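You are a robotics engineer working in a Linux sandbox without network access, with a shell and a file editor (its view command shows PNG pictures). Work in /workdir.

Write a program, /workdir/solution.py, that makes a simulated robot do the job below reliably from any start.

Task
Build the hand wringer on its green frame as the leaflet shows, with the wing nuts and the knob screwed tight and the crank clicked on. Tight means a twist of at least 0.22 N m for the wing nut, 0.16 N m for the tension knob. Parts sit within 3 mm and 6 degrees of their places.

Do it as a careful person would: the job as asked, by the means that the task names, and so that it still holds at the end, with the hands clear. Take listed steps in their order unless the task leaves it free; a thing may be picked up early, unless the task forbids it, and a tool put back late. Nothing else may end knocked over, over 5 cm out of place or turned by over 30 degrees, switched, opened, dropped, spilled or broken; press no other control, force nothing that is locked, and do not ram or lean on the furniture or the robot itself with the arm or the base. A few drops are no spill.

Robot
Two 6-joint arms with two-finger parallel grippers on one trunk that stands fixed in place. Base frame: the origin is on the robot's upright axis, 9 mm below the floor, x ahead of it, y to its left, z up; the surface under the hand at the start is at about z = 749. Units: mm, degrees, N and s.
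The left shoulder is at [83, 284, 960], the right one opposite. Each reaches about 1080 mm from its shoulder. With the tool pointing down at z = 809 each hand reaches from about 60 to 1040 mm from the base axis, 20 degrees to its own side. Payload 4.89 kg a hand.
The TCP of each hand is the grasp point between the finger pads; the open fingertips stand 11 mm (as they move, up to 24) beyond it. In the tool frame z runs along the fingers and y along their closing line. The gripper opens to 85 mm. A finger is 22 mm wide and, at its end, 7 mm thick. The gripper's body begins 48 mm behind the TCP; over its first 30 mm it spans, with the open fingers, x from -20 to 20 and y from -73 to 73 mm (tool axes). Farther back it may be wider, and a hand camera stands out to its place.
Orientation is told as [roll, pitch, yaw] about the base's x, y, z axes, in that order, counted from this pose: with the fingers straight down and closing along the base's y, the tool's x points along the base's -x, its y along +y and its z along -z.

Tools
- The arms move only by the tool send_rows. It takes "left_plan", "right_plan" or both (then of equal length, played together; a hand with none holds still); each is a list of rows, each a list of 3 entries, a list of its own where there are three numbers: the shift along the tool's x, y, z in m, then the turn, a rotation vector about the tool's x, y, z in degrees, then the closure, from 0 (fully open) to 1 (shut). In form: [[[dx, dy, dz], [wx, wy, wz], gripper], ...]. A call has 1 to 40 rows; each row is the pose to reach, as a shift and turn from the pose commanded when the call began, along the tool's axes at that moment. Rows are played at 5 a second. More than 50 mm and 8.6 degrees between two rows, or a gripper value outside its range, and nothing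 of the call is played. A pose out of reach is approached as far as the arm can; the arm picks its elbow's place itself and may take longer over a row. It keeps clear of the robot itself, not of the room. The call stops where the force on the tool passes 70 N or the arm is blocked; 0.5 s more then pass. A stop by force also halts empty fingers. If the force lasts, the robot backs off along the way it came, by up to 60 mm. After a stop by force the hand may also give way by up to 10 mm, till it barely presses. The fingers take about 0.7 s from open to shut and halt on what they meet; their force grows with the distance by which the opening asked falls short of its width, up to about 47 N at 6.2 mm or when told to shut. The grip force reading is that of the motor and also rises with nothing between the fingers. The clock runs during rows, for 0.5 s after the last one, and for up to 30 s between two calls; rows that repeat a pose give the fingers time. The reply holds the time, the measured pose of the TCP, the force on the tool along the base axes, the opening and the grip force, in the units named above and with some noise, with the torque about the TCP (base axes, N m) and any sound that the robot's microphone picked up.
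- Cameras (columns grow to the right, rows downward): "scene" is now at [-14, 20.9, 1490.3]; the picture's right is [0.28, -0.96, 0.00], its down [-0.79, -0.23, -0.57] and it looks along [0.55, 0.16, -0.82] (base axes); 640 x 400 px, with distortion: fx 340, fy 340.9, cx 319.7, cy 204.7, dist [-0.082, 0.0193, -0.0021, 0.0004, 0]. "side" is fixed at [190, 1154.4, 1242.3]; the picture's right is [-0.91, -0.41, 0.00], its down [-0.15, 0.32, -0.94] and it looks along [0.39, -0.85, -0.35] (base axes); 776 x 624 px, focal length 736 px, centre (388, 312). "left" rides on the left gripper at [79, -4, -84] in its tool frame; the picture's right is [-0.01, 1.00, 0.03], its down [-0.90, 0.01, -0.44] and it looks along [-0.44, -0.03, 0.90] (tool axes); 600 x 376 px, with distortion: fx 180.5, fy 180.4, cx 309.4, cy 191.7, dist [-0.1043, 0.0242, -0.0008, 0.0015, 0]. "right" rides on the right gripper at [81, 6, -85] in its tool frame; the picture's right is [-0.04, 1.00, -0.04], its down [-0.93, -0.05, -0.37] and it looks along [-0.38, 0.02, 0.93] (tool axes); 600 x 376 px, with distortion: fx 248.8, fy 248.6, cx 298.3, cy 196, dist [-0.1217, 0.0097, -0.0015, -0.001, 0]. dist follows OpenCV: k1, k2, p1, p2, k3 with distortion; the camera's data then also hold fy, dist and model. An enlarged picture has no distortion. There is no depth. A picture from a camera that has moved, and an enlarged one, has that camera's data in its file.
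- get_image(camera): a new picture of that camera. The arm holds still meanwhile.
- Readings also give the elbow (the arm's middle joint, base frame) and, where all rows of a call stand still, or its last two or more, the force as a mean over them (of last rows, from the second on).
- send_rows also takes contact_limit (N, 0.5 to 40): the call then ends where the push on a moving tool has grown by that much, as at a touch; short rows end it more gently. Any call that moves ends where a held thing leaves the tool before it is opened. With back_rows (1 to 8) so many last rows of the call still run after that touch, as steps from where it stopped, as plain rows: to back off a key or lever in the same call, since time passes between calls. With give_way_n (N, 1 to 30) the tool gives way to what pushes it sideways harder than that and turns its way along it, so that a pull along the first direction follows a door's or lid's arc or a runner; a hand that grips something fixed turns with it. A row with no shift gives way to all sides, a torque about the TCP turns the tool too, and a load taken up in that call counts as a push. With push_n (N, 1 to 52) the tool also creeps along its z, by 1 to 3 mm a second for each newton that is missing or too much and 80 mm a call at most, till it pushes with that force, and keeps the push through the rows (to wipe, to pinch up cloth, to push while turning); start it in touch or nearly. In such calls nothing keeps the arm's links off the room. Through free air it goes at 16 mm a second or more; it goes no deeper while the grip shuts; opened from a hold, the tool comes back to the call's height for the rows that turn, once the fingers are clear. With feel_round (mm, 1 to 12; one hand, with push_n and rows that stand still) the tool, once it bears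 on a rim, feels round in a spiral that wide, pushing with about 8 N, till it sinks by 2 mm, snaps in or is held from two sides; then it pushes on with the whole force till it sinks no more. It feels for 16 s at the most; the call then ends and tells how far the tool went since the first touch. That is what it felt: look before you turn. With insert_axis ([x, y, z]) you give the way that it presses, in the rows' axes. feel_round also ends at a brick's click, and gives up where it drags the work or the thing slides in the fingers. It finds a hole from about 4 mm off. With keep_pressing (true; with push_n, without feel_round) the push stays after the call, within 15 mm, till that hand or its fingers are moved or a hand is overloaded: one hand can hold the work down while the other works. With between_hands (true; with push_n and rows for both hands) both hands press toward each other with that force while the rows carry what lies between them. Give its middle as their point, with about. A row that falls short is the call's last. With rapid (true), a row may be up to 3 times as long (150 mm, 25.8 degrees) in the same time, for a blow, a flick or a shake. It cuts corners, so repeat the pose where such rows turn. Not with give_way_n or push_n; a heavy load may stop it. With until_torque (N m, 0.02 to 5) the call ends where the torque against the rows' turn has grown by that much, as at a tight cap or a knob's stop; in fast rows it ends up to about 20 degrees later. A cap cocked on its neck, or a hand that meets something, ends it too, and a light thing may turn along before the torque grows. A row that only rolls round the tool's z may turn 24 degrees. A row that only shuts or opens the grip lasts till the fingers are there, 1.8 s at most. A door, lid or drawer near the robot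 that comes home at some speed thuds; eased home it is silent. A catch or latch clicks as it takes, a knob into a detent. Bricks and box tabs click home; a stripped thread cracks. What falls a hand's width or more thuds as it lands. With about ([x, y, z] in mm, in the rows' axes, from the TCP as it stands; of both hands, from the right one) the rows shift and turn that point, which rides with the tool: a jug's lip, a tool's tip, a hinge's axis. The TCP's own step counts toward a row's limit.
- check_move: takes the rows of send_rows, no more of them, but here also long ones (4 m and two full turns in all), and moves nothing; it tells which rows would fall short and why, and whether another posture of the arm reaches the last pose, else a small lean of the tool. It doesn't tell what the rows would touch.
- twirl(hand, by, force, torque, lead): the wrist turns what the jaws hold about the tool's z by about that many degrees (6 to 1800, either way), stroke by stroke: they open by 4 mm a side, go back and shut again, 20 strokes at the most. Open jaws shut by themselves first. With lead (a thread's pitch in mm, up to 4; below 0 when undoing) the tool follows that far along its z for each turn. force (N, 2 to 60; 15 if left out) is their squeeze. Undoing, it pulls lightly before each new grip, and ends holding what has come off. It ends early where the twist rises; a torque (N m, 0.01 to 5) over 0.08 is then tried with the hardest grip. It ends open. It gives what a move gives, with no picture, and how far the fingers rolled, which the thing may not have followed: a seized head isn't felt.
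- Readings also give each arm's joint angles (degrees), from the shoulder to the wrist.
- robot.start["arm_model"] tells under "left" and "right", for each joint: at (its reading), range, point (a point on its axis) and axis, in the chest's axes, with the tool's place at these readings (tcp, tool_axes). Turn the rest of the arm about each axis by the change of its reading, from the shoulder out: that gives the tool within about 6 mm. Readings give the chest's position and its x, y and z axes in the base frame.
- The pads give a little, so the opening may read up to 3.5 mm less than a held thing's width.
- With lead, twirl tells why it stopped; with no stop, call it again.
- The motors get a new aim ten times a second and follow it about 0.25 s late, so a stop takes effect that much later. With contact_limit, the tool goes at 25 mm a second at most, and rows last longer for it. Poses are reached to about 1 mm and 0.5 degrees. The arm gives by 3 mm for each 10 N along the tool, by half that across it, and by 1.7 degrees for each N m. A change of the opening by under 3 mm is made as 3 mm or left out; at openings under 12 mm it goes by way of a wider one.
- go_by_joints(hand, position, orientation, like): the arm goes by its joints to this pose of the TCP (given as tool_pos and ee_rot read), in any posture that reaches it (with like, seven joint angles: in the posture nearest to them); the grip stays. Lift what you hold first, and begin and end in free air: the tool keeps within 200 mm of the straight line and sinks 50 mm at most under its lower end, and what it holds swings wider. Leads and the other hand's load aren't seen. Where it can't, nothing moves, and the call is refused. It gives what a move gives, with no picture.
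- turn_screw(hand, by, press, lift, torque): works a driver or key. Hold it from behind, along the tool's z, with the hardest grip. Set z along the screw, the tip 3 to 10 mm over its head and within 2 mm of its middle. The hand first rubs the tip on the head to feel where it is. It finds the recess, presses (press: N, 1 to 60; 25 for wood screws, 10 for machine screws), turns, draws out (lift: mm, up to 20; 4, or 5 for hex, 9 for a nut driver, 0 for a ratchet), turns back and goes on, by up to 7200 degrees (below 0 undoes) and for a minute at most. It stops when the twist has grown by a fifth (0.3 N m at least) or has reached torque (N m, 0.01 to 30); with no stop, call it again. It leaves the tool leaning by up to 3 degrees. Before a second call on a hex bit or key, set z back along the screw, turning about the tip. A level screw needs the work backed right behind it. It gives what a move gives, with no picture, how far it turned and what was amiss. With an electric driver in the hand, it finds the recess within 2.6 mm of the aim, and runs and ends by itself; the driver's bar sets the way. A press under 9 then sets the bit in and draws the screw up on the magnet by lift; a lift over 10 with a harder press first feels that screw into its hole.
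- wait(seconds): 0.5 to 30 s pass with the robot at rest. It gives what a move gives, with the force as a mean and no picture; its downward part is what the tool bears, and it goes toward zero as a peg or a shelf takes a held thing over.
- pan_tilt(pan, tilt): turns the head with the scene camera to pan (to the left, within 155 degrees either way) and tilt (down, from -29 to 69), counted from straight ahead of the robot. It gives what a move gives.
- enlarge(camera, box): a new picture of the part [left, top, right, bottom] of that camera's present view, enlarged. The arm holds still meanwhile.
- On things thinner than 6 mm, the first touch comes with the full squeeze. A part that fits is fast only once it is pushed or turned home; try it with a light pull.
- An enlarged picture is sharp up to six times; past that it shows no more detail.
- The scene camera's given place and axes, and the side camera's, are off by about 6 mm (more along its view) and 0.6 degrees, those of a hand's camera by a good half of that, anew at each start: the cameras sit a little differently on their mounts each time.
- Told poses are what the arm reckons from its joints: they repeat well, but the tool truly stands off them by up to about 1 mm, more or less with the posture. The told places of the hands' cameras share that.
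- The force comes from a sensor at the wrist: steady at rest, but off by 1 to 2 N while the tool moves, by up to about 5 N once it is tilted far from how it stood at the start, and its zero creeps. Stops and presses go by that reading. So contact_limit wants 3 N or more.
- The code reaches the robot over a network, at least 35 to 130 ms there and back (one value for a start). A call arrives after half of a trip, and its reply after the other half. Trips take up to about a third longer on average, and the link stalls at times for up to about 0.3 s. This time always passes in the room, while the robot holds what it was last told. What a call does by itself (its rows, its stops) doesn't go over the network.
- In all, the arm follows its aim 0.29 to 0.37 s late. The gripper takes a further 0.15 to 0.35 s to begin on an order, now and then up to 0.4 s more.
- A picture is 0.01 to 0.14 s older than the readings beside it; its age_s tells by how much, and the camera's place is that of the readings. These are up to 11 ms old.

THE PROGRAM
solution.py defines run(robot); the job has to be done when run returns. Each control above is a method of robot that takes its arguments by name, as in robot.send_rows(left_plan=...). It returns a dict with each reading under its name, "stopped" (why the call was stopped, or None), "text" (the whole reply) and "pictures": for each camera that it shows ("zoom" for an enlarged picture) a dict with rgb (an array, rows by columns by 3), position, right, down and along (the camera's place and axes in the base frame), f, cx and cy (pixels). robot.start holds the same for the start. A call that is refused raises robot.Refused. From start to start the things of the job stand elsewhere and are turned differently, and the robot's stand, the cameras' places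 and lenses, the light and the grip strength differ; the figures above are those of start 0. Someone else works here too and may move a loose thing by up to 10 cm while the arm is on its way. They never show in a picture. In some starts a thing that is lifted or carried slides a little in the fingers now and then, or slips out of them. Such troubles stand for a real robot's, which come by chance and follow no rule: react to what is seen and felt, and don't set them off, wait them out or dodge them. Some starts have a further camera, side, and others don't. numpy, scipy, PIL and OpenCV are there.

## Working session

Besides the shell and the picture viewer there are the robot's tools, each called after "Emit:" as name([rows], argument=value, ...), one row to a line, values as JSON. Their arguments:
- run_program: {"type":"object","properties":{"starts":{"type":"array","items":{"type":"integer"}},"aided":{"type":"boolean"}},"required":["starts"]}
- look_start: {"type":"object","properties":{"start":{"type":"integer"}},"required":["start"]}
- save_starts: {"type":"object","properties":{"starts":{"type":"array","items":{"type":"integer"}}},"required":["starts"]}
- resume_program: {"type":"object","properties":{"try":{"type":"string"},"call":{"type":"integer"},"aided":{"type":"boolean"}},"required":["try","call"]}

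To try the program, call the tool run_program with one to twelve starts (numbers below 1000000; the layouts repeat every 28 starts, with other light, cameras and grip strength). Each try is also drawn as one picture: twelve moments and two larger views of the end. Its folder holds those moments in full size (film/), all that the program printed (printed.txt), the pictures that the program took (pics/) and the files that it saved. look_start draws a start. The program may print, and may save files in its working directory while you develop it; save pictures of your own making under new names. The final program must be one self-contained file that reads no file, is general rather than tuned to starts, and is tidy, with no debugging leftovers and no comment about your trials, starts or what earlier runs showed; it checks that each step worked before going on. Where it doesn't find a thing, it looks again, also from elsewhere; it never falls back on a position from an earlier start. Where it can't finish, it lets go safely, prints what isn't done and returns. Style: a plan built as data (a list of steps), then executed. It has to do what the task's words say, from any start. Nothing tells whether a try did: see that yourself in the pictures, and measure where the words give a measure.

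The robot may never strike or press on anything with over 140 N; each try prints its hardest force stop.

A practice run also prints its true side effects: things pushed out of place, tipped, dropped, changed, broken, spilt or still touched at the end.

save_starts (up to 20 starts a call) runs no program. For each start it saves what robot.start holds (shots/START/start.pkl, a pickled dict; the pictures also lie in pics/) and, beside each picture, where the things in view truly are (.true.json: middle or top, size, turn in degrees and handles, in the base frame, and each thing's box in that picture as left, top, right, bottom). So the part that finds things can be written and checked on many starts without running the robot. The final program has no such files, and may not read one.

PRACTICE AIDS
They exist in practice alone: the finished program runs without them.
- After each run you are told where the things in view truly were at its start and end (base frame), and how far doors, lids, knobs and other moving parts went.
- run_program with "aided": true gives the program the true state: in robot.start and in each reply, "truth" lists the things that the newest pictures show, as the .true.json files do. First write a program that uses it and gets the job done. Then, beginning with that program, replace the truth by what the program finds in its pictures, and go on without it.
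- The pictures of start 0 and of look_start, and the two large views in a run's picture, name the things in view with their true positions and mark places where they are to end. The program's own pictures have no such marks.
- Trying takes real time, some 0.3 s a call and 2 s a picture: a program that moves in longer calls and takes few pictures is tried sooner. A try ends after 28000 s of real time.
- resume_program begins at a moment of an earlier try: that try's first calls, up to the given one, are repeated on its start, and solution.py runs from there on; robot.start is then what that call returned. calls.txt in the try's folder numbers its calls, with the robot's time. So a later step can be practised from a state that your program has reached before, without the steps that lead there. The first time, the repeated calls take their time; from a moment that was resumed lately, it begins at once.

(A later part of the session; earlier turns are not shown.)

```bash
cd /workdir/dev; cat p6_hand.py
```

```text
# ---------------------------------------------------------------- taking, turning over and setting down

MOST_LEAN = 56.0


@dataclass
class Way:
    """A way to hold a part, and where it is then brought."""
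    cost: float
    arm: Arm
    grasp: Grasp
    seat: np.ndarray = None      # in the frame's axes
    release: float = 0.0         # how far above the seat the hand must let go


def strain(arm, tool):
    """How awkward the pose is for the arm."""
    posture = -tool[2, 2] > math.cos(math.radians(MOST_LEAN)) and arm.posture(tool)
    if not posture or abs(posture[1]) > 168 \
            or any(np.linalg.norm(backed(tool, arm.hand)[:2, 3] - point[:2]) < 50 for point in arm.barred):
        return math.inf
    return max(0, -arm.side * posture[0] - 20) / 30 + abs(posture[1]) / 90 + 3 * (1 + tool[2, 2])


def tool_for(kind, pose, grasp):
    """The tool's pose for a grasp of a lying thing. The fingers close level, however a round thing has rolled."""
    if kind.round and abs(pose[2, 2]) < 0.5:
        return pose @ turn(z=wrap(heading(pose[2]) + 90 - heading(grasp.pose[:3, 1]), 180)) @ grasp.pose
    return pose @ grasp.pose


@functools.lru_cache(None)
def fits_round(kind, grasp):
    """Whether the open hand goes round the part without touching it."""
    return all(distance(gripper(round(grasp.opening)), backed(grasp.pose, k), kind.shape, UPRIGHT, 2) > 1.5 for k in (0, 15, 30))


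class Handler(Surveyor):
    def stand_off(self, kind):
        return 90 if kind.shape.radius < 70 else 160

    def can_take(self, arm, thing, pose, grasp, margin=2.5):
        """Whether the hand has room to take the thing, or to set it down, at this pose with this grasp."""
        tool = tool_for(thing.kind, pose, grasp)
        if apply(tool, gripper(round(grasp.width)).corners)[:, 2].min() < self.table + margin / 2 or not fits_round(thing.kind, grasp):
            return False
        approach = [backed(tool, k) for k in (0, self.stand_off(thing.kind), 15, 30, 45, 70)]
        load = Load(thing, grasp, inv(grasp.pose))
        return (self.is_clear(arm, approach, grasp.opening, margin, skip=[thing], floor=False)
                and self.is_clear(arm, [lifted(tool, h) for h in (20, 45)], grasp.width, margin - 1.5, load=load))

    def takes(self, thing, pose, ways):
        """Those ways in which the thing can be taken, the best first, each with the twin pose that it applies to."""
        rated = [(way.cost + strain(way.arm, tool_for(thing.kind, pose @ twin, way.grasp)), way, pose @ twin)
                 for way, twin in itertools.product(ways, thing.kind.twins)]
        for cost, way, twin in sorted(rated, key=lambda r: r[0]):
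            if cost < math.inf and self.can_take(way.arm, thing, twin, way.grasp):
                yield way, twin, cost

    def free_spots(self, thing, most=14):
        """Bare places on the table for setting the thing down, the roomy and near ones first."""
        low, high = self.area.min(0), self.area.max(0)
        spots = np.array([(x, y) for x in np.arange(low[0], high[0], 20) for y in np.arange(low[1], high[1], 20)])
        sides = ConvexHull(self.area).equations
        radius = thing.kind.shape.radius
        inside = -(spots @ sides[:, :2].T + sides[:, 2]).max(1)
        others = np.vstack([apply(t.pose, t.kind.shape.skin[::2])[:, :2] for t in self.things if t is not thing])
        room = KDTree(others).query(spots)[0]
        detour = np.linalg.norm(spots - thing.centre[:2], axis=1) + np.linalg.norm(spots - self.frame.centre[:2], axis=1)
        worth = np.minimum(room, 110) - 0.08 * detour
        found = []
        for k in np.argsort(-worth):
            if inside[k] > 0.6 * radius and room[k] > min(radius + 10, 50) and len(found) < most \
                    and all(np.linalg.norm(spots[k] - spot) > 55 for spot in found):
                found.append(spots[k])
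        return found

    def rests(self, thing, face):
        """Poses on this face in which the thing has room on the table."""
        for spot, yaw in itertools.product(self.free_spots(thing), range(0, 360, 30)):
            rest = shift(*spot, self.table) @ turn(z=yaw) @ face
            if all(distance(thing.kind.shape, rest, t.kind.shape, t.pose, 10) >= 10 for t in self.things if t is not thing):
                yield rest

    def can_put(self, arm, thing, rest, grasp):
        return strain(arm, rest @ grasp.pose) < math.inf and self.can_take(arm, thing, rest, grasp)

    def relay(self, thing, ways):
        """How to set the thing down elsewhere, so that it can then be taken in one of the ways, or else so that it
        lies free and nearer to upright: a way to take it now, the twin pose that this applies to and the new pose."""
        kind = thing.kind
        choices = [Way(g.cost * 0.3, arm, g) for arm in self.arms for g in (*kind.holds, *kind.others)]
        for face in kind.faces[:1] + [face for face in kind.tumbled if 0.5 > thing.pose[2, 2] < face[2, 2] + 0.1]:
            fit = [way for way in choices if -(face @ way.grasp.pose)[2, 2] > math.cos(math.radians(MOST_LEAN))]
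            firsts = list(itertools.islice(self.takes(thing, thing.pose, fit), 40))
            for rest in self.rests(thing, face) if firsts else ():
                if face is not kind.faces[0] or next(self.takes(thing, rest, ways), None):
                    for way, twin, _ in firsts:
                        if self.can_put(way.arm, thing, rest, way.grasp):
                            return way, twin, rest
        return None

    def locate(self, arm, thing, reaches=(10, 7, 4, 3, 2, 1, 0.6)):
        """Measures a lying thing anew from where the hand is; returns whether it is there."""
        picture = arm.look(thing.corners)
        pose, support = refine_lying([picture], thing.kind, thing.pose, reaches, self.screens(picture, arm, thing), True)
        say(" locate", thing.kind.name, arm.name, support, six_of(inv(thing.pose) @ pose))
        case("locate", self, arm, picture, thing, thing.pose, pose)
        if support < 0.5:
            return False
        thing.pose = pose
        return True

    def pick(self, arm, thing, grasp):
        name = thing.kind.name
        self.go(arm, backed(tool_for(thing.kind, thing.pose, grasp), self.stand_off(thing.kind)), grasp.opening)
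        if not self.locate(arm, thing):
            thing.state = "lost"
            raise Trouble("the %s is not where it was" % name)
        if not self.can_take(arm, thing, thing.pose, grasp, 0.5):
            raise Trouble("the %s has to be taken in another way" % name)
        tool = tool_for(thing.kind, thing.pose, grasp)
        arm.move(backed(tool, 42))
        touched = arm.feel_to(tool, 7, 5)
        if not touched:
            arm.set_gap(0)
        say(" grip", touched, arm.gap, grasp.width, six_of(inv(tool) @ arm.pose), arm.force)
        if touched or abs(arm.gap - grasp.width) > 4 or not self.locate(arm, thing, (3, 2, 1, 0.6)):
            thing.state = "lost"
            arm.set_gap(max(grasp.opening, arm.gap + 5))
            arm.move(backed(tool, 70), 20)
            raise Trouble("the fingers did not close on the " + name)
        arm.load, thing.state = Load(thing, grasp, inv(arm.pose) @ thing.pose, arm.gap), "held"
        arm.move(lifted(arm.aim, 45), 15)

    def measure_load(self, arm, also=()):
        """Measures how the load lies in the fingers, where it may have sunk and swung; returns the picture,
        which also holds the other points."""
        load = arm.load
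        shape = load.thing.kind.shape
        picture = arm.look(np.vstack([apply(arm.pose @ load.pose, shape.corners), *also]), 15)
        screens = self.screens(picture, arm)
        pads = shift(z=fingertip(arm.gap) - 6)
        ray, down = unit(pads[:3, 3] - arm.mount[:3, 3]), -arm.pose[2, :3]
        if load.thing.kind is SPRING:      # its coils show neither a slight tilt nor its distance well
            spread, tilts = (0.3, 0.3, 3, 0.05, 0.05, 0.05, 6), (0,)
        else:
            spread, tilts = (1 + 2 * abs(down[0]), 0.5, 4, 0.5, 20, 0.7, 1), np.arange(-45, 46, min(5, 170 / shape.radius))

        def held(x):
            return pads @ motion(x[:6]) @ inv(pads) @ load.pose

        def place(x, _):
            return inv(arm.mount) @ shift(*ray * x[6]) @ held(x)

        def promise(x):
            match = edge_matches(picture, shape, place(x, picture), 1.2, screens[-1:], 200)
            return match[4].max(1).mean() if match else 0
        guesses = sorted((np.r_[down * sunk, 0, tilt, 0, 0] for sunk in (0, 3, 6, 9) for tilt in tilts), key=promise)[-4:]
        fits = [fit_edges([picture], shape, place, spread, (3, 2, 1, 0.6), screens, x) for x in [0] + guesses]
        fit = max(fits, key=lambda fit: fit.merit + 0.03 * (fit is fits[0]))
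        fit = shaken(fit, [picture], shape, place, spread, screens)
        say(" in hand", [round(float(f.merit), 2) for f in fits + [fit]], fit.support, fit.x, truth(self, load.thing, arm.pose @ held(fit.x)))
        case("held", self, arm, picture, load.thing, picture.tool @ load.pose, picture.tool @ held(fit.x))
        if fit.support > 0.45:
            load.pose = held(fit.x)
        return picture

    def bring(self, arm, pose):
        """Carries the load to this pose; a long one is first checked well above it, as its ends may have swung."""
        load = arm.load
        radius = load.thing.kind.shape.radius
        if radius > 45 and self.is_clear(arm, [load.tool_at(lifted(pose, 0.6 * radius))], arm.gap, 2, load=load):
            self.go(arm, load.tool_at(lifted(pose, 0.6 * radius)))
            self.measure_load(arm)
        if not self.is_clear(arm, [load.tool_at(pose)], arm.gap, 0.5):
            raise Trouble("the %s has slid too far in the fingers" % load.thing.kind.name)
        self.go(arm, load.tool_at(pose))

    def let_go(self, arm, state, back=50, ease=13):
        load, arm.load = arm.load, None
        load.thing.pose, load.thing.state = arm.pose @ load.pose, state
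        arm.set_gap(load.gap + ease)
        say(" let go", arm.gap, arm.force, arm.reply.get("heard"))
        arm.move(backed(arm.aim, back), 15, settle=1)

    def set_down(self, arm, rest):
        load = arm.load
        self.bring(arm, lifted(rest, 25))
        self.measure_load(arm)
        arm.feel_to(load.tool_at(lifted(rest, 25)), 10, 5)
        if not arm.feel_to(load.tool_at(lifted(rest, 5)), 5, 5):
            arm.feel_to(load.tool_at(lifted(rest, -1.5)), 4, 1.5)
        say(" set down", six_of(inv(rest) @ arm.pose @ load.pose), arm.force)
        self.let_go(arm, "loose")
        load.thing.pose = rest

    def fetch(self, kind, ways):
        """Gets a part of this kind into a hand in one of the ways, and returns that way."""
        if not ways:
            raise Trouble("no hand gets to the place of the " + kind.name)
        if not self.of(kind, "loose") and not self.find_again(kind, self.frame.centre):
            raise Trouble("no %s is in sight" % kind.name)
        for _ in range(4):
            things = self.of(kind, "loose")
            direct = [(thing, *take) for thing in things for take in itertools.islice(self.takes(thing, thing.pose, ways), 1)]
            if direct:
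                thing, way, thing.pose, _ = min(direct, key=lambda d: d[3])
                self.pick(way.arm, thing, way.grasp)
                return way
            for thing in things:
                move = self.relay(thing, ways)
                if move:
                    way, thing.pose, rest = move
                    say("relay", kind.name, way.arm.name, way.grasp.width, way.grasp.cost, six_of(rest))
                    self.pick(way.arm, thing, way.grasp)
                    self.set_down(way.arm, rest)
                    break
            else:
                break
        raise Trouble("there is no room to take the " + kind.name)

    def free_hand(self, arm):
        """After some trouble: sets down what the hand still holds, and gets it clear of everything."""
        load, arm.load = arm.load, None
        arm.follow([arm.aim], 0 if load else None, settle=3)
        if load and arm.gap > 1.5:
            arm.load, load.gap, load.grasp, thing = load, arm.gap, Grasp(inv(load.pose), arm.gap), load.thing
            rests = itertools.chain([thing.pose] * (thing.kind is not NUT), self.rests(thing, thing.kind.faces[0]))
            self.set_down(arm, next((rest for rest in rests if self.can_put(arm, thing, rest, load.grasp)), thing.pose))
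            return
        if load:
            load.thing.pose, load.thing.state = arm.pose @ load.pose, "lost"
        elif arm.closure == 1 and arm.gap > 1.5:
            arm.set_gap(arm.gap + 12)
        if not self.is_clear(arm, [arm.aim], FULL_GAP, 8):
            arm.feel_to(backed(arm.aim, 50), 15, 5)
```

```bash
cd /workdir/dev; cat p7_job.py x_dev.py
```

```text
# ---------------------------------------------------------------- the fitting of the parts

AROUND = tuple(shift(*turn(z=angle)[:3, 0] * radius) for radius, angles in ((1.2, (0, 180, 90, 270)), (2.2, range(30, 360, 60)))
               for angle in angles)
LENGTHWISE = (shift(y=2), shift(y=-2), shift(x=1.2), shift(x=-1.2), turn(z=0.8), turn(z=-0.8), shift(y=4), shift(y=-4))


@dataclass
class Step:
    skill: str
    kind: Kind
    seat: np.ndarray          # the part's place, in the frame's axes
    entry: float = 0.0        # how far from its place it comes to its guides
    slide: float = 0.0        # how far it may be left to slide down them
    nudges: tuple = AROUND    # what to try where it catches on the way
    thread: float = 0.0       # how far above its place its thread begins
    twist: float = 0.0        # with which it is tight, N m

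    def __str__(self):
        return "%s the %s" % (self.skill.replace("_", " "), self.kind.name)


class Builder(Handler):
    def ways_down(self, step):
        """The ways to lower the part toward its seat, each with the height at which the hand must let go."""
        seat, ways = self.frame.pose @ step.seat, []
        for arm, grasp in itertools.product(self.arms, step.kind.holds):
            reached = None
            for height in np.r_[step.entry + 60, np.arange(step.entry + 15, step.slide, -12), np.arange(step.slide, -1, -2)]:
                if not self.is_clear(arm, [lifted(seat, height) @ grasp.pose], grasp.opening, 2.0):
                    break
                reached = height
            if reached is not None and reached <= step.slide:
                cost = grasp.cost + reached / 10 + strain(arm, lifted(seat, reached) @ grasp.pose)
                ways.append(Way(cost, arm, grasp, step.seat, reached))
        return ways

    def ways_along(self, kind, seats, path, ease=13):
        """The ways to hold the part in which it can be led along path(seat), each with the best seat for it."""
        ways = []
        for arm, grasp in itertools.product(self.arms, kind.holds):
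            tools = [[self.frame.pose @ pose @ grasp.pose for pose in path(seat)] for seat in seats]
            costs = [max(strain(arm, tool) for tool in way) for way in tools]
            for k in np.argsort(costs):
                if costs[k] < math.inf and self.is_clear(arm, tools[k], grasp.width + ease, 2.0):
                    ways.append(Way(grasp.cost + costs[k], arm, grasp, seats[k]))
                    break
        return ways

    def sight(self, arm, points):
        """Measures the load and the frame in one picture; returns the frame's pose as this hand sees it."""
        picture = self.measure_load(arm, [points])
        screens = self.screens(picture, arm, self.frame) + [(arm.load.thing.kind.shape, picture.tool @ arm.load.pose)]
        pose, support = refine([picture], FRAME.shape, self.frame.pose, (1, 1, 0.7, 0.05, 0.05, 0.1), (2, 1, 0.6), screens)
        say(" guide", support, six_of(inv(self.frame.pose) @ pose))
        return pose if support > 0.4 else self.frame.pose

    def feed(self, arm, step, seat, end, near, back=Z):
        """Leads the load into its guides, from the entry toward the end (both are distances from the seat), till it
        meets something. Where that is not yet near, it is nudged and tried again. Returns the distance reached."""
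        load, start = arm.load, step.entry + 4
        limit = 4.5 if load.thing.kind.shape.radius > 70 else 10

        def at(way):
            return load.tool_at(seat @ shift(*back * way) @ nudge)
        for nudge in (UPRIGHT, *step.nudges):
            ways = [start]
            while ways[-1] > end:
                ways.append(max(end, ways[-1] - (5 if 30 < ways[-1] < step.entry - 10 else 1.8)))
            if not self.is_clear(arm, [at(way) for way in ways[::4] if way > near], arm.gap, -1.0):
                break
            arm.settle_at(at(start))
            touched = arm.follow([at(way) for way in ways[1:]], contact_limit=limit)
            reached = back @ (inv(seat) @ arm.pose @ load.pose)[:3, 3]
            say(" feed", touched, six_of(inv(seat) @ arm.pose @ load.pose), arm.force, arm.torque, arm.reply.get("heard"))
            if reached < near:
                return reached
            start = min(start, reached + 4)
            arm.move(at(start), 5)
            self.measure_load(arm)
        arm.move(shift(*seat[:3, :3] @ back * (step.entry + 15 - start)) @ arm.aim, 10)
        raise Trouble("the %s does not go in as it is held" % step.kind.name)

    def sits(self, arm, thing, seat):
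        """Whether the hand's camera shows the thing in this place."""
        shape = thing.kind.shape
        picture = arm.look(apply(seat, shape.corners))
        screens = self.screens(picture, arm, thing)
        ray = unit(apply(seat, shape.centre) - picture.pose[:3, 3])
        pose, support = refine([picture], shape, seat, (1, 1, 0.3, 0.3, 0.3, 0.5), (2.5, 1.5, 1, 0.6), screens)
        off = np.linalg.norm(np.cross(apply(pose - seat, shape.corners), ray), axis=1).max()
        say(" seated", support, off, six_of(inv(seat) @ pose), truth(self, thing, seat))
        case("seated", self, arm, picture, thing, seat, pose)
        return support > 0.6 and off < 3

    def confirm(self, arm, thing, seat):
        thing.pose = seat
        if not self.sits(arm, thing, seat):
            thing.state = "lost"
            raise Trouble("the %s does not show in its place" % thing.kind.name)

    def lower(self, step):
        """Lowers a part into its guides, from above."""
        way = self.fetch(step.kind, self.ways_down(step))
        arm, load, seat = way.arm, way.arm.load, self.frame.pose @ step.seat
        say("==", step.kind.name, arm.name, way.grasp.cost, "release at", way.release)
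        self.bring(arm, lifted(seat, step.entry + 15))
        mouth = apply(lifted(seat, step.entry - 15), step.kind.shape.corners)
        seen = self.sight(arm, mouth + np.sign(mouth - mouth.mean(0)) * 15) @ step.seat
        reached = self.feed(arm, step, seen, way.release or -2, way.release + (10 if way.release else 2.2))
        self.let_go(arm, "fitted", max(50, step.entry + 20 - reached))
        self.confirm(arm, load.thing, seat)

    def start(self, step):
        """Sets a nut or a screw on its thread, and turns it till the thread has caught."""
        def path(seat):
            return [lifted(seat, step.entry + 30)] + [lifted(seat, step.thread - 2) @ turn(z=-a) for a in (0, 25, 50)]
        way = self.fetch(step.kind, self.ways_along(step.kind, [step.seat @ spin for spin in spins(20)], path))
        arm, load = way.arm, way.arm.load
        say("==", step.kind.name, arm.name, way.grasp.cost, lean_and_yaw(self.frame.pose @ way.seat @ way.grasp.pose))
        self.bring(arm, lifted(self.frame.pose @ way.seat, step.entry + 15))
        seat = self.sight(arm, apply(self.frame.pose @ step.seat, box(pm(40), pm(40), (-10, step.entry)))) @ way.seat
        reached = self.feed(arm, step, seat, step.thread - 5, step.thread + (2.5 if step.kind is NUT else 10.5))
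        here = arm.pose @ load.pose
        arm.follow([load.tool_at(lifted(seat, reached - 1.5) @ turn(z=-angle)) for angle in range(0, 51, 5)])
        say(" turned", six_of(inv(seat) @ arm.pose @ load.pose), arm.force, arm.torque)
        self.let_go(arm, "fitted")

    def gauge(self, arm, thing, seat):
        """Measures how a nut or a screw stands on its thread; returns its height above its seat."""
        picture = arm.look(thing.corners)
        pose, support = refine([picture], thing.kind.shape, thing.pose, (0.5, 0.5, 3, 0.1, 0.1, 8), (4, 3, 2, 1, 0.6),
                               self.screens(picture, arm, thing))
        say(" seen", support, six_of(inv(seat) @ pose), truth(self, thing, pose))
        case("gauge", self, arm, picture, thing, thing.pose, pose)
        if support < 0.4:
            thing.state = "lost"
            raise Trouble("the %s does not show on its thread" % thing.kind.name)
        thing.pose = pose
        return pose[2, 3] - seat[2, 3]

    def tighten(self, step):
        """Turns a nut or a screw down, stroke by stroke, till the wrist feels well over the twist that it needs."""
        kind, seat = step.kind, self.frame.pose @ step.seat
        thing = min(self.of(kind, "fitted"), key=lambda t: apart(t.pose, seat)[0])
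        grasp, period = kind.wrench, 360 / len(kind.twins)
        arm = min(self.arms, key=lambda arm: min(strain(arm, seat @ spin @ grasp.pose) for spin in spins(30)))

        def first_grip():
            tools = [thing.pose @ twin @ grasp.pose for twin in kind.twins]
            return max((tool for tool in tools if strain(arm, tool) < math.inf), key=lambda tool: arm.posture(tool)[1])
        thing.pose = lifted(seat, thing.pose[2, 3] - seat[2, 3]) @ turn(z=heading((inv(seat) @ thing.pose)[:3, 0]))
        self.go(arm, backed(first_grip(), 45), grasp.opening)
        height = self.gauge(arm, thing, seat)
        arm.move(backed(first_grip(), 25))
        if arm.feel_to(first_grip(), 7, 5):
            raise Trouble("the fingers do not get round the " + kind.name)
        def st(n): say(n,six_of(inv(seat)@arm.pose@inv(grasp.pose)),'F',arm.force,'T',arm.torque,'gap',arm.gap,arm.spin,arm.reply['clock'],(arm.reply['stopped'] or '')[:60],arm.reply.get('heard',''))
        for stroke in range(30):
            rest = arm.torque[2]
            arm.set_gap(0)
            angle = arm.spin + 135
            slow = height - kind.pitch * angle / 360 < 0.5
            seated = arm.roll(angle, 5 if slow else 22.5 if kind is NUT else 12, kind.pitch, until_torque=0.1)
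            st(" turn")
            while seated and arm.torque[2] - rest < 1.55 * step.twist and arm.spin > -168:
                arm.roll(2)
                st(" more")
            tight = arm.torque[2] - rest >= 1.55 * step.twist
            thing.pose = arm.aim @ inv(grasp.pose)
            arm.set_gap(grasp.opening)
            if tight:
                break
            arm.roll(-period * ((168 - arm.spin) // period))
            height = self.gauge(arm, thing, seat) if stroke % 3 == 2 or kind is KNOB else thing.pose[2, 3] - seat[2, 3]
        arm.move(backed(arm.aim, 50), 15, settle=1)
        height = self.gauge(arm, thing, seat)
        if not tight or height > (1.5 if kind is NUT else 99):
            raise Trouble("the %s is not screwed down" % kind.name)

    def lay(self, step):
        """Hooks a board onto its pegs aslant, as the rollers leave no room for the hand, and lets it sink flat."""
        def aslant(seat, height):
            return lifted(seat, step.entry + height) @ turn(y=slant)
        for slant in range(14, 30, 2):
            ways = self.ways_along(BOARD, [step.seat], lambda seat: [aslant(seat, -3), aslant(seat, 8), aslant(seat, 8) @ shift(z=40)], 6)
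            if ways:
                break
        way = self.fetch(BOARD, ways)
        arm, load, seat = way.arm, way.arm.load, self.frame.pose @ step.seat
        say("==", step.kind.name, arm.name, way.grasp.cost, slant)
        self.go(arm, backed(load.tool_at(aslant(seat, 8)), 40))
        seen = self.sight(arm, self.frame.corners) @ step.seat
        arm.move(load.tool_at(aslant(seen, 8)), 10)
        arm.settle_at(load.tool_at(aslant(seen, 4)))
        touched = arm.feel_to(load.tool_at(aslant(seen, -5)), 4, 1)
        say(" touch", touched, six_of(inv(lifted(seen, step.entry)) @ arm.pose @ load.pose), arm.force, arm.torque)
        dbg("hooked", arm.look(apply(seat, BOARD.shape.corners)))
        self.let_go(arm, "fitted", 70, 6)
        load.thing.pose = seat
        self.sits(arm, load.thing, seat)

    def square_pose(self, picture, pose, screens, angles=(0,)):
        fits = [refine([picture], SQUARE, pose @ turn(y=angle), (0.7, 1, 0.7, 0.1, 6, 0.1), (2, 1.2, 0.7, 0.4), screens, pose) for angle in angles]
        best = max(fits, key=lambda fit: fit[1])
        say(" square", [round(float(f[1]), 2) for f in fits], six_of(inv(pose) @ best[0]))
        dbg("square", picture, [(SQUARE, best[0])])
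        return best

    def slide_on(self, step):
        """Slides the crank onto the square, whichever way that is turned."""
        square, grey = self.frame.pose @ step.seat, self.of(GREY)[0]
        views = [(arm, tool) for arm in self.arms for tool in self.viewpoints(arm, square[:3, 3], 200, (20, 35, 50))]
        arm, tool = min(views, key=lambda v: apply(inv(square) @ v[1], v[0].mount[:3, 3])[1] + 10 * strain(*v))
        self.go(arm, tool, FULL_GAP)
        picture = arm.look(apply(square, SQUARE.corners))
        square, _ = self.square_pose(picture, square, self.screens(picture, arm, grey), range(-45, 45, 10))
        seats = [inv(self.frame.pose) @ square @ turn(y=angle) for angle in range(0, 360, 90)]
        way = self.fetch(CRANK, self.ways_along(CRANK, seats, lambda seat: [seat @ shift(y=-y) for y in (0, 20, 40)]))
        arm, load, seat = way.arm, way.arm.load, self.frame.pose @ way.seat
        say("==", step.kind.name, arm.name, way.grasp.cost, six_of(way.seat))
        self.go(arm, load.tool_at(seat @ shift(y=-40)))
        picture = self.measure_load(arm, [apply(seat, SQUARE.corners)])
        seat, _ = self.square_pose(picture, seat, self.screens(picture, arm, grey) + [(CRANK.shape, picture.tool @ load.pose)])
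        self.feed(arm, step, seat, 0, 12, -Y)
        dbg("on", arm.look(apply(seat, CRANK.shape.corners)))
        self.let_go(arm, "fitted")
        self.sits(arm, load.thing, load.thing.pose)

    def press_on(self, step):
        """Pushes on the crank's hub, with the fingers shut, till it clicks."""
        crank, seat = self.of(CRANK)[0], self.frame.pose @ step.seat
        tools = [(arm, seat @ shift(y=-23.5) @ turn(y=aside) @ turn(x=lean) @ shift(y=-11) @ turn(z=spin) @ DOWN @ shift(z=-fingertip(0)))
                 for arm in self.arms for lean in (25, 35, 45) for aside in (0, -25, 25) for spin in (90, -90)]
        push = seat[:3, 1]
        arm, tool = min(((arm, tool) for arm, tool in tools if self.is_clear(arm, [tool], 0, 3, skip=[crank])
                         and self.is_clear(arm, [shift(*push * -y) @ tool for y in (18, 30)], 0, 2)), key=lambda t: strain(*t))
        self.go(arm, shift(*push * -30) @ tool, 0)
        def st(n): say(n,(arm.pose-tool)[:3,3]@seat[:3,:3],'F',arm.force@seat[:3,:3],'T',arm.torque,'gap',arm.gap,(arm.reply['stopped'] or '')[:20],arm.reply.get('heard',''))
        st("before")
        dbg("press", arm.look(apply(seat, box(pm(70), (-80, 0), pm(70)))))
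        arm.feel_to(tool, 5, 2); st("touch")
        for k in range(20):
            arm.move(shift(*push) @ arm.aim, settle=2); st("push")
            if arm.reply.get('heard') or abs(arm.force @ push) > 55: break
        arm.move(shift(*push * -30) @ tool, 10)
        self.go(arm, backed(arm.aim, 50), FULL_GAP)
        dbg("pressed", arm.look(apply(seat, box(pm(70), (-80, 0), pm(70)))))

    def account_for(self, thing, step):
        """Looks for a thing that is not where it should be; returns whether it turns out to sit in the step's place."""
        seat = self.frame.pose @ step.seat
        due = thing.kind is step.kind and np.linalg.norm((thing.pose - seat)[:2, 3]) < 30
        if due:
            middle = apply(seat, thing.kind.shape.centre)
            views = [(arm, tool) for arm in self.arms for tool in self.viewpoints(arm, middle, 260 + thing.kind.shape.radius)]
            for arm, tool in sorted(views, key=lambda view: -self.share_shown(view[1] @ view[0].mount, thing, seat))[:6:3]:
                self.go(arm, tool, FULL_GAP)
                if self.sits(arm, thing, seat):
                    thing.pose, thing.state = seat, "fitted"
                    return True
        self.things.remove(thing)
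        if self.find_again(thing.kind, thing.centre) or not due:
            return False
        print("The %s went onto the frame, but no picture bears out that it sits right." % thing.kind.name)
        self.things.append(Thing(thing.kind, seat, "fitted"))
        return True

    def share_shown(self, camera, thing, pose):
        points = apply(pose, thing.kind.shape.skin)
        for other in self.things:
            if other is not thing and len(points):
                points = points[~other.kind.shape.hides(apply(inv(other.pose), camera[:3, 3]), apply(inv(other.pose), points))]
        return len(points) / len(thing.kind.shape.skin)

    def perform(self, step, tries=7):
        """Does one step; after trouble it looks how things now stand, and tries again. Returns whether it is done."""
        for attempt in range(tries):
            try:
                if attempt:
                    for arm in self.arms:
                        self.free_hand(arm)
                    if any([self.account_for(thing, step) for thing in self.things[:] if thing.state == "lost"]):
                        return True
                getattr(self, step.skill)(step)
                return True
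            except (Trouble, self.robot.Refused) as trouble:
                print("Trying to %s: %s." % (step, trouble))
        return False

    def finish(self):
        """Sets down what is still held, and takes both hands away."""
        for action in (self.free_hand, lambda arm: self.go(arm, None)):
            for arm in self.arms:
                try:
                    action(arm)
                except (Trouble, self.robot.Refused) as trouble:
                    print("Clearing the %s hand: %s." % (arm.name, trouble))


ENDS = (POST_Y, -POST_Y)
PLAN = [
    Step("lower", PAN, shift(z=8), entry=76, nudges=LENGTHWISE),
    *[Step("lower", PALE, shift(0, y, SLOT_FLOOR), entry=140, slide=84) for y in ENDS],
    Step("lower", GREY, shift(z=GREY_AXIS), entry=126, nudges=LENGTHWISE),
    Step("lower", WHITE, shift(z=WHITE_AXIS), entry=80.5, nudges=(turn(y=7), *LENGTHWISE, turn(y=-7))),
    *[Step("lower", DARK, shift(0, y, 128.3), entry=70, slide=24) for y in ENDS],
    *[Step("lower", SPRING, shift(0, y, 151), entry=47) for y in ENDS],
    Step("lower", BAR, shift(z=BAR_TOP - 12), entry=19, nudges=LENGTHWISE),
    Step("lower", GUARD, shift(0, 133.3, 50), entry=106),
    Step("lower", BRIDGE, shift(z=POST_TOP), entry=29, nudges=(*AROUND[:4], turn(z=0.8), turn(z=-0.8), *AROUND[4:])),
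    *[Step(skill, NUT, shift(x, y, BRIDGE_TOP), entry=16.3, thread=7.5, twist=0.22) for x, y in STUDS for skill in ("start", "tighten")],
    *[Step(skill, KNOB, shift(z=BAR_TOP), entry=27, thread=14, twist=0.16) for skill in ("start", "tighten")],
    *[Step("lay", BOARD, turn(z=side) @ shift(60, 0, 80), entry=11.3) for side in (180, 0)],
    *[Step(skill, CRANK, shift(0, -120.5, GREY_AXIS), entry=18.5,
           nudges=(*(turn(x=90) @ nudge @ turn(x=-90) for nudge in AROUND), turn(y=5), turn(y=-5))) for skill in ("slide_on", "press_on")]]


def run(robot):
    robot = Counted(robot)      # dev
    builder, steps = Builder(robot), list(PLAN)
    try:
        builder.survey()
        surveyed(builder)      # dev
        while steps and builder.perform(steps[0]):
            say("DONE", str(steps[0]), robot._n, robot._clock, round(time.time() - T0), round(time.process_time()))
            steps.pop(0)
    except (Trouble, robot.Refused) as trouble:
        print("Looking round: %s." % trouble)
    builder.finish()
    print("Not done: %s." % "; ".join(map(str, steps)) if steps else "The wringer is built.")

# ---- dev helpers
import pickle, os, time
from PIL import Image
np.set_printoptions(precision=2, suppress=True, linewidth=200)
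import builtins
def say(*a):
    a=[round(float(v),2) if isinstance(v,(float,np.floating)) else v for v in a]
    if os.environ.get('OFFLINE'): builtins.print(*a)
    else:
        with open('log.txt','a') as f: builtins.print(*a,file=f)
def print(*a,**k):
    builtins.print(*a,**k)
    if not os.environ.get('OFFLINE'): say(*a)
def case(what,w,arm,p,thing,before,after):
    dbg(what+' '+thing.kind.name,p,[(thing.kind.shape,after)])
    with open('cases.pkl','ab') as f: pickle.dump(dict(what=what,n=w.robot._n,arm=arm.name,gap=arm.gap,cam=p.pose,tool=p.tool,kind=thing.kind.name,before=before,after=after,truth=w.robot._truth,things=[(t.kind.name,t.pose,t.state) for t in w.things if t is not thing]),f)
def draw(p, items, scale=1, rot=True):
    im=cv2.resize(p.rgb,None,fx=scale,fy=scale,interpolation=cv2.INTER_CUBIC).copy()
    for shape,T in items:
        idx,uv,n,o=shown_edges(p,shape,inv(p.pose)@T,most=1500)
        for q,oo in zip(uv,o):
            q=(q+0.5)*scale-0.5
            cv2.circle(im,(int(q[0]*16),int(q[1]*16)),10,(255,0,255) if oo else (0,255,255),-1,cv2.LINE_AA,4)
    return np.ascontiguousarray(im[::-1,::-1] if rot else im)
_n=[0]
def dbg(name,p,items=()):
    Image.fromarray(draw(p,items,rot=p.tool is not None)).save(f'd{_n[0]:03d}_{name.replace(" ","_")}.jpg',quality=90)
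T0=time.time()
class Counted:
    """counts calls and remembers the last truth"""
    def __init__(s,robot,n=0): s._r=robot; s._n=n; s.start=robot.start; s.Refused=robot.Refused; s._truth=None; s._clock=0
    def __getattr__(s,k):
        f=getattr(s._r,k)
        def call(**a):
            s._n+=1; _n[0]=s._n
            r=f(**a); s._clock=r.get('clock',s._clock)
            if r.get('truth') and k in ('enlarge','get_image'): s._truth=r['truth']
            if r.get('heard'): say('  HEARD',s._n,r['heard'])
            return r
        return call
def truth(w,thing,pose):
    """true middle minus the believed one (base axes), where the aid is on"""
    T=getattr(w.robot,'_truth',None)
    if isinstance(T,dict): T=T.get('things')
    c=apply(pose,thing.kind.shape.corners); c=(c.min(0)+c.max(0))/2
    d=[np.array(t['centre'])-c for t in T or [] if t.get('name')==thing.kind.name and 'centre' in t]
    return 'TRUE%s'%min(d,key=np.linalg.norm).round(1) if d else ''
def surveyed(w):
    save_state(w,'cal')
    pickle.dump({'pics':KEPT,'things':[(t.kind.name,t.pose,t.state) for t in w.things]},open('sweep.pkl','wb'))
    say('SURVEY',w.robot._n,w.robot._clock,round(time.time()-T0),round(time.process_time()))
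def save_state(w,name):
    st=dict(things=[(t.kind.name,t.pose,t.state) for t in w.things],arms=[(a.mount,a.told_mount,a.closure,None if a.load is None else (w.things.index(a.load.thing),a.load.grasp.pose,a.load.grasp.width,a.load.pose),dict(rgb=a.view.rgb,f=a.view.f[0],fy=a.view.f[1],cx=a.view.centre[0],cy=a.view.centre[1],dist=a.view.dist),a.aim,a.doubt) for a in w.arms],n=w.robot._n,area=w.area)
    pickle.dump(st,open(f'state_{name}.pkl','wb')); say('STATE',name,'call',w.robot._n)
def load_state(robot,path,start,cls=None):
    st=pickle.load(open(path,'rb')); robot=Counted(robot,st['n'])
    class Fake:
        def __getattr__(s,k): return getattr(robot,k)
    f=Fake(); f.start=pickle.load(open(f'/workdir/shots/{start}/start.pkl','rb'))
    w=(cls or Builder)(f); w.robot=robot; w.area=st['area']
    K={k.name:k for k in globals().values() if isinstance(k,Kind)}
    w.things=[Thing(K[n],p,s) for n,p,s in st['things']]; w.frame=[t for t in w.things if t.kind is FRAME][0]
    rep=robot.wait(seconds=0.5)
    for a,(m,tm,c,l,v,aim,doubt) in zip(w.arms,st['arms']):
        a.robot=robot; a.mount,a.told_mount,a.closure=m,tm,c; a.read(rep); a.aim,a.doubt=aim,doubt
        a.view=Picture(v,np.eye(4))
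        if l: a.load=Load(w.things[l[0]],Grasp(l[1],l[2]),l[3])
    return w
def side(w,pts,name,cam='side',margin=20,items=()):
    v=Picture(w.robot.get_image(camera=cam)['pictures'][cam]) if not hasattr(w,'_v'+cam) else getattr(w,'_v'+cam)
    setattr(w,'_v'+cam,v)
    dbg(name,Picture(enlarged(w.robot,cam,v,pts,margin)),items)
KEPT=[]
def pdict(p): return dict(rgb=p.rgb,f=p.f[0],fy=p.f[1],cx=p.centre[0],cy=p.centre[1],dist=p.dist,pose=p.pose,tool=p.tool)
def keep(cam,p,**more): KEPT.append(dict(pdict(p),cam=cam,**more))
```

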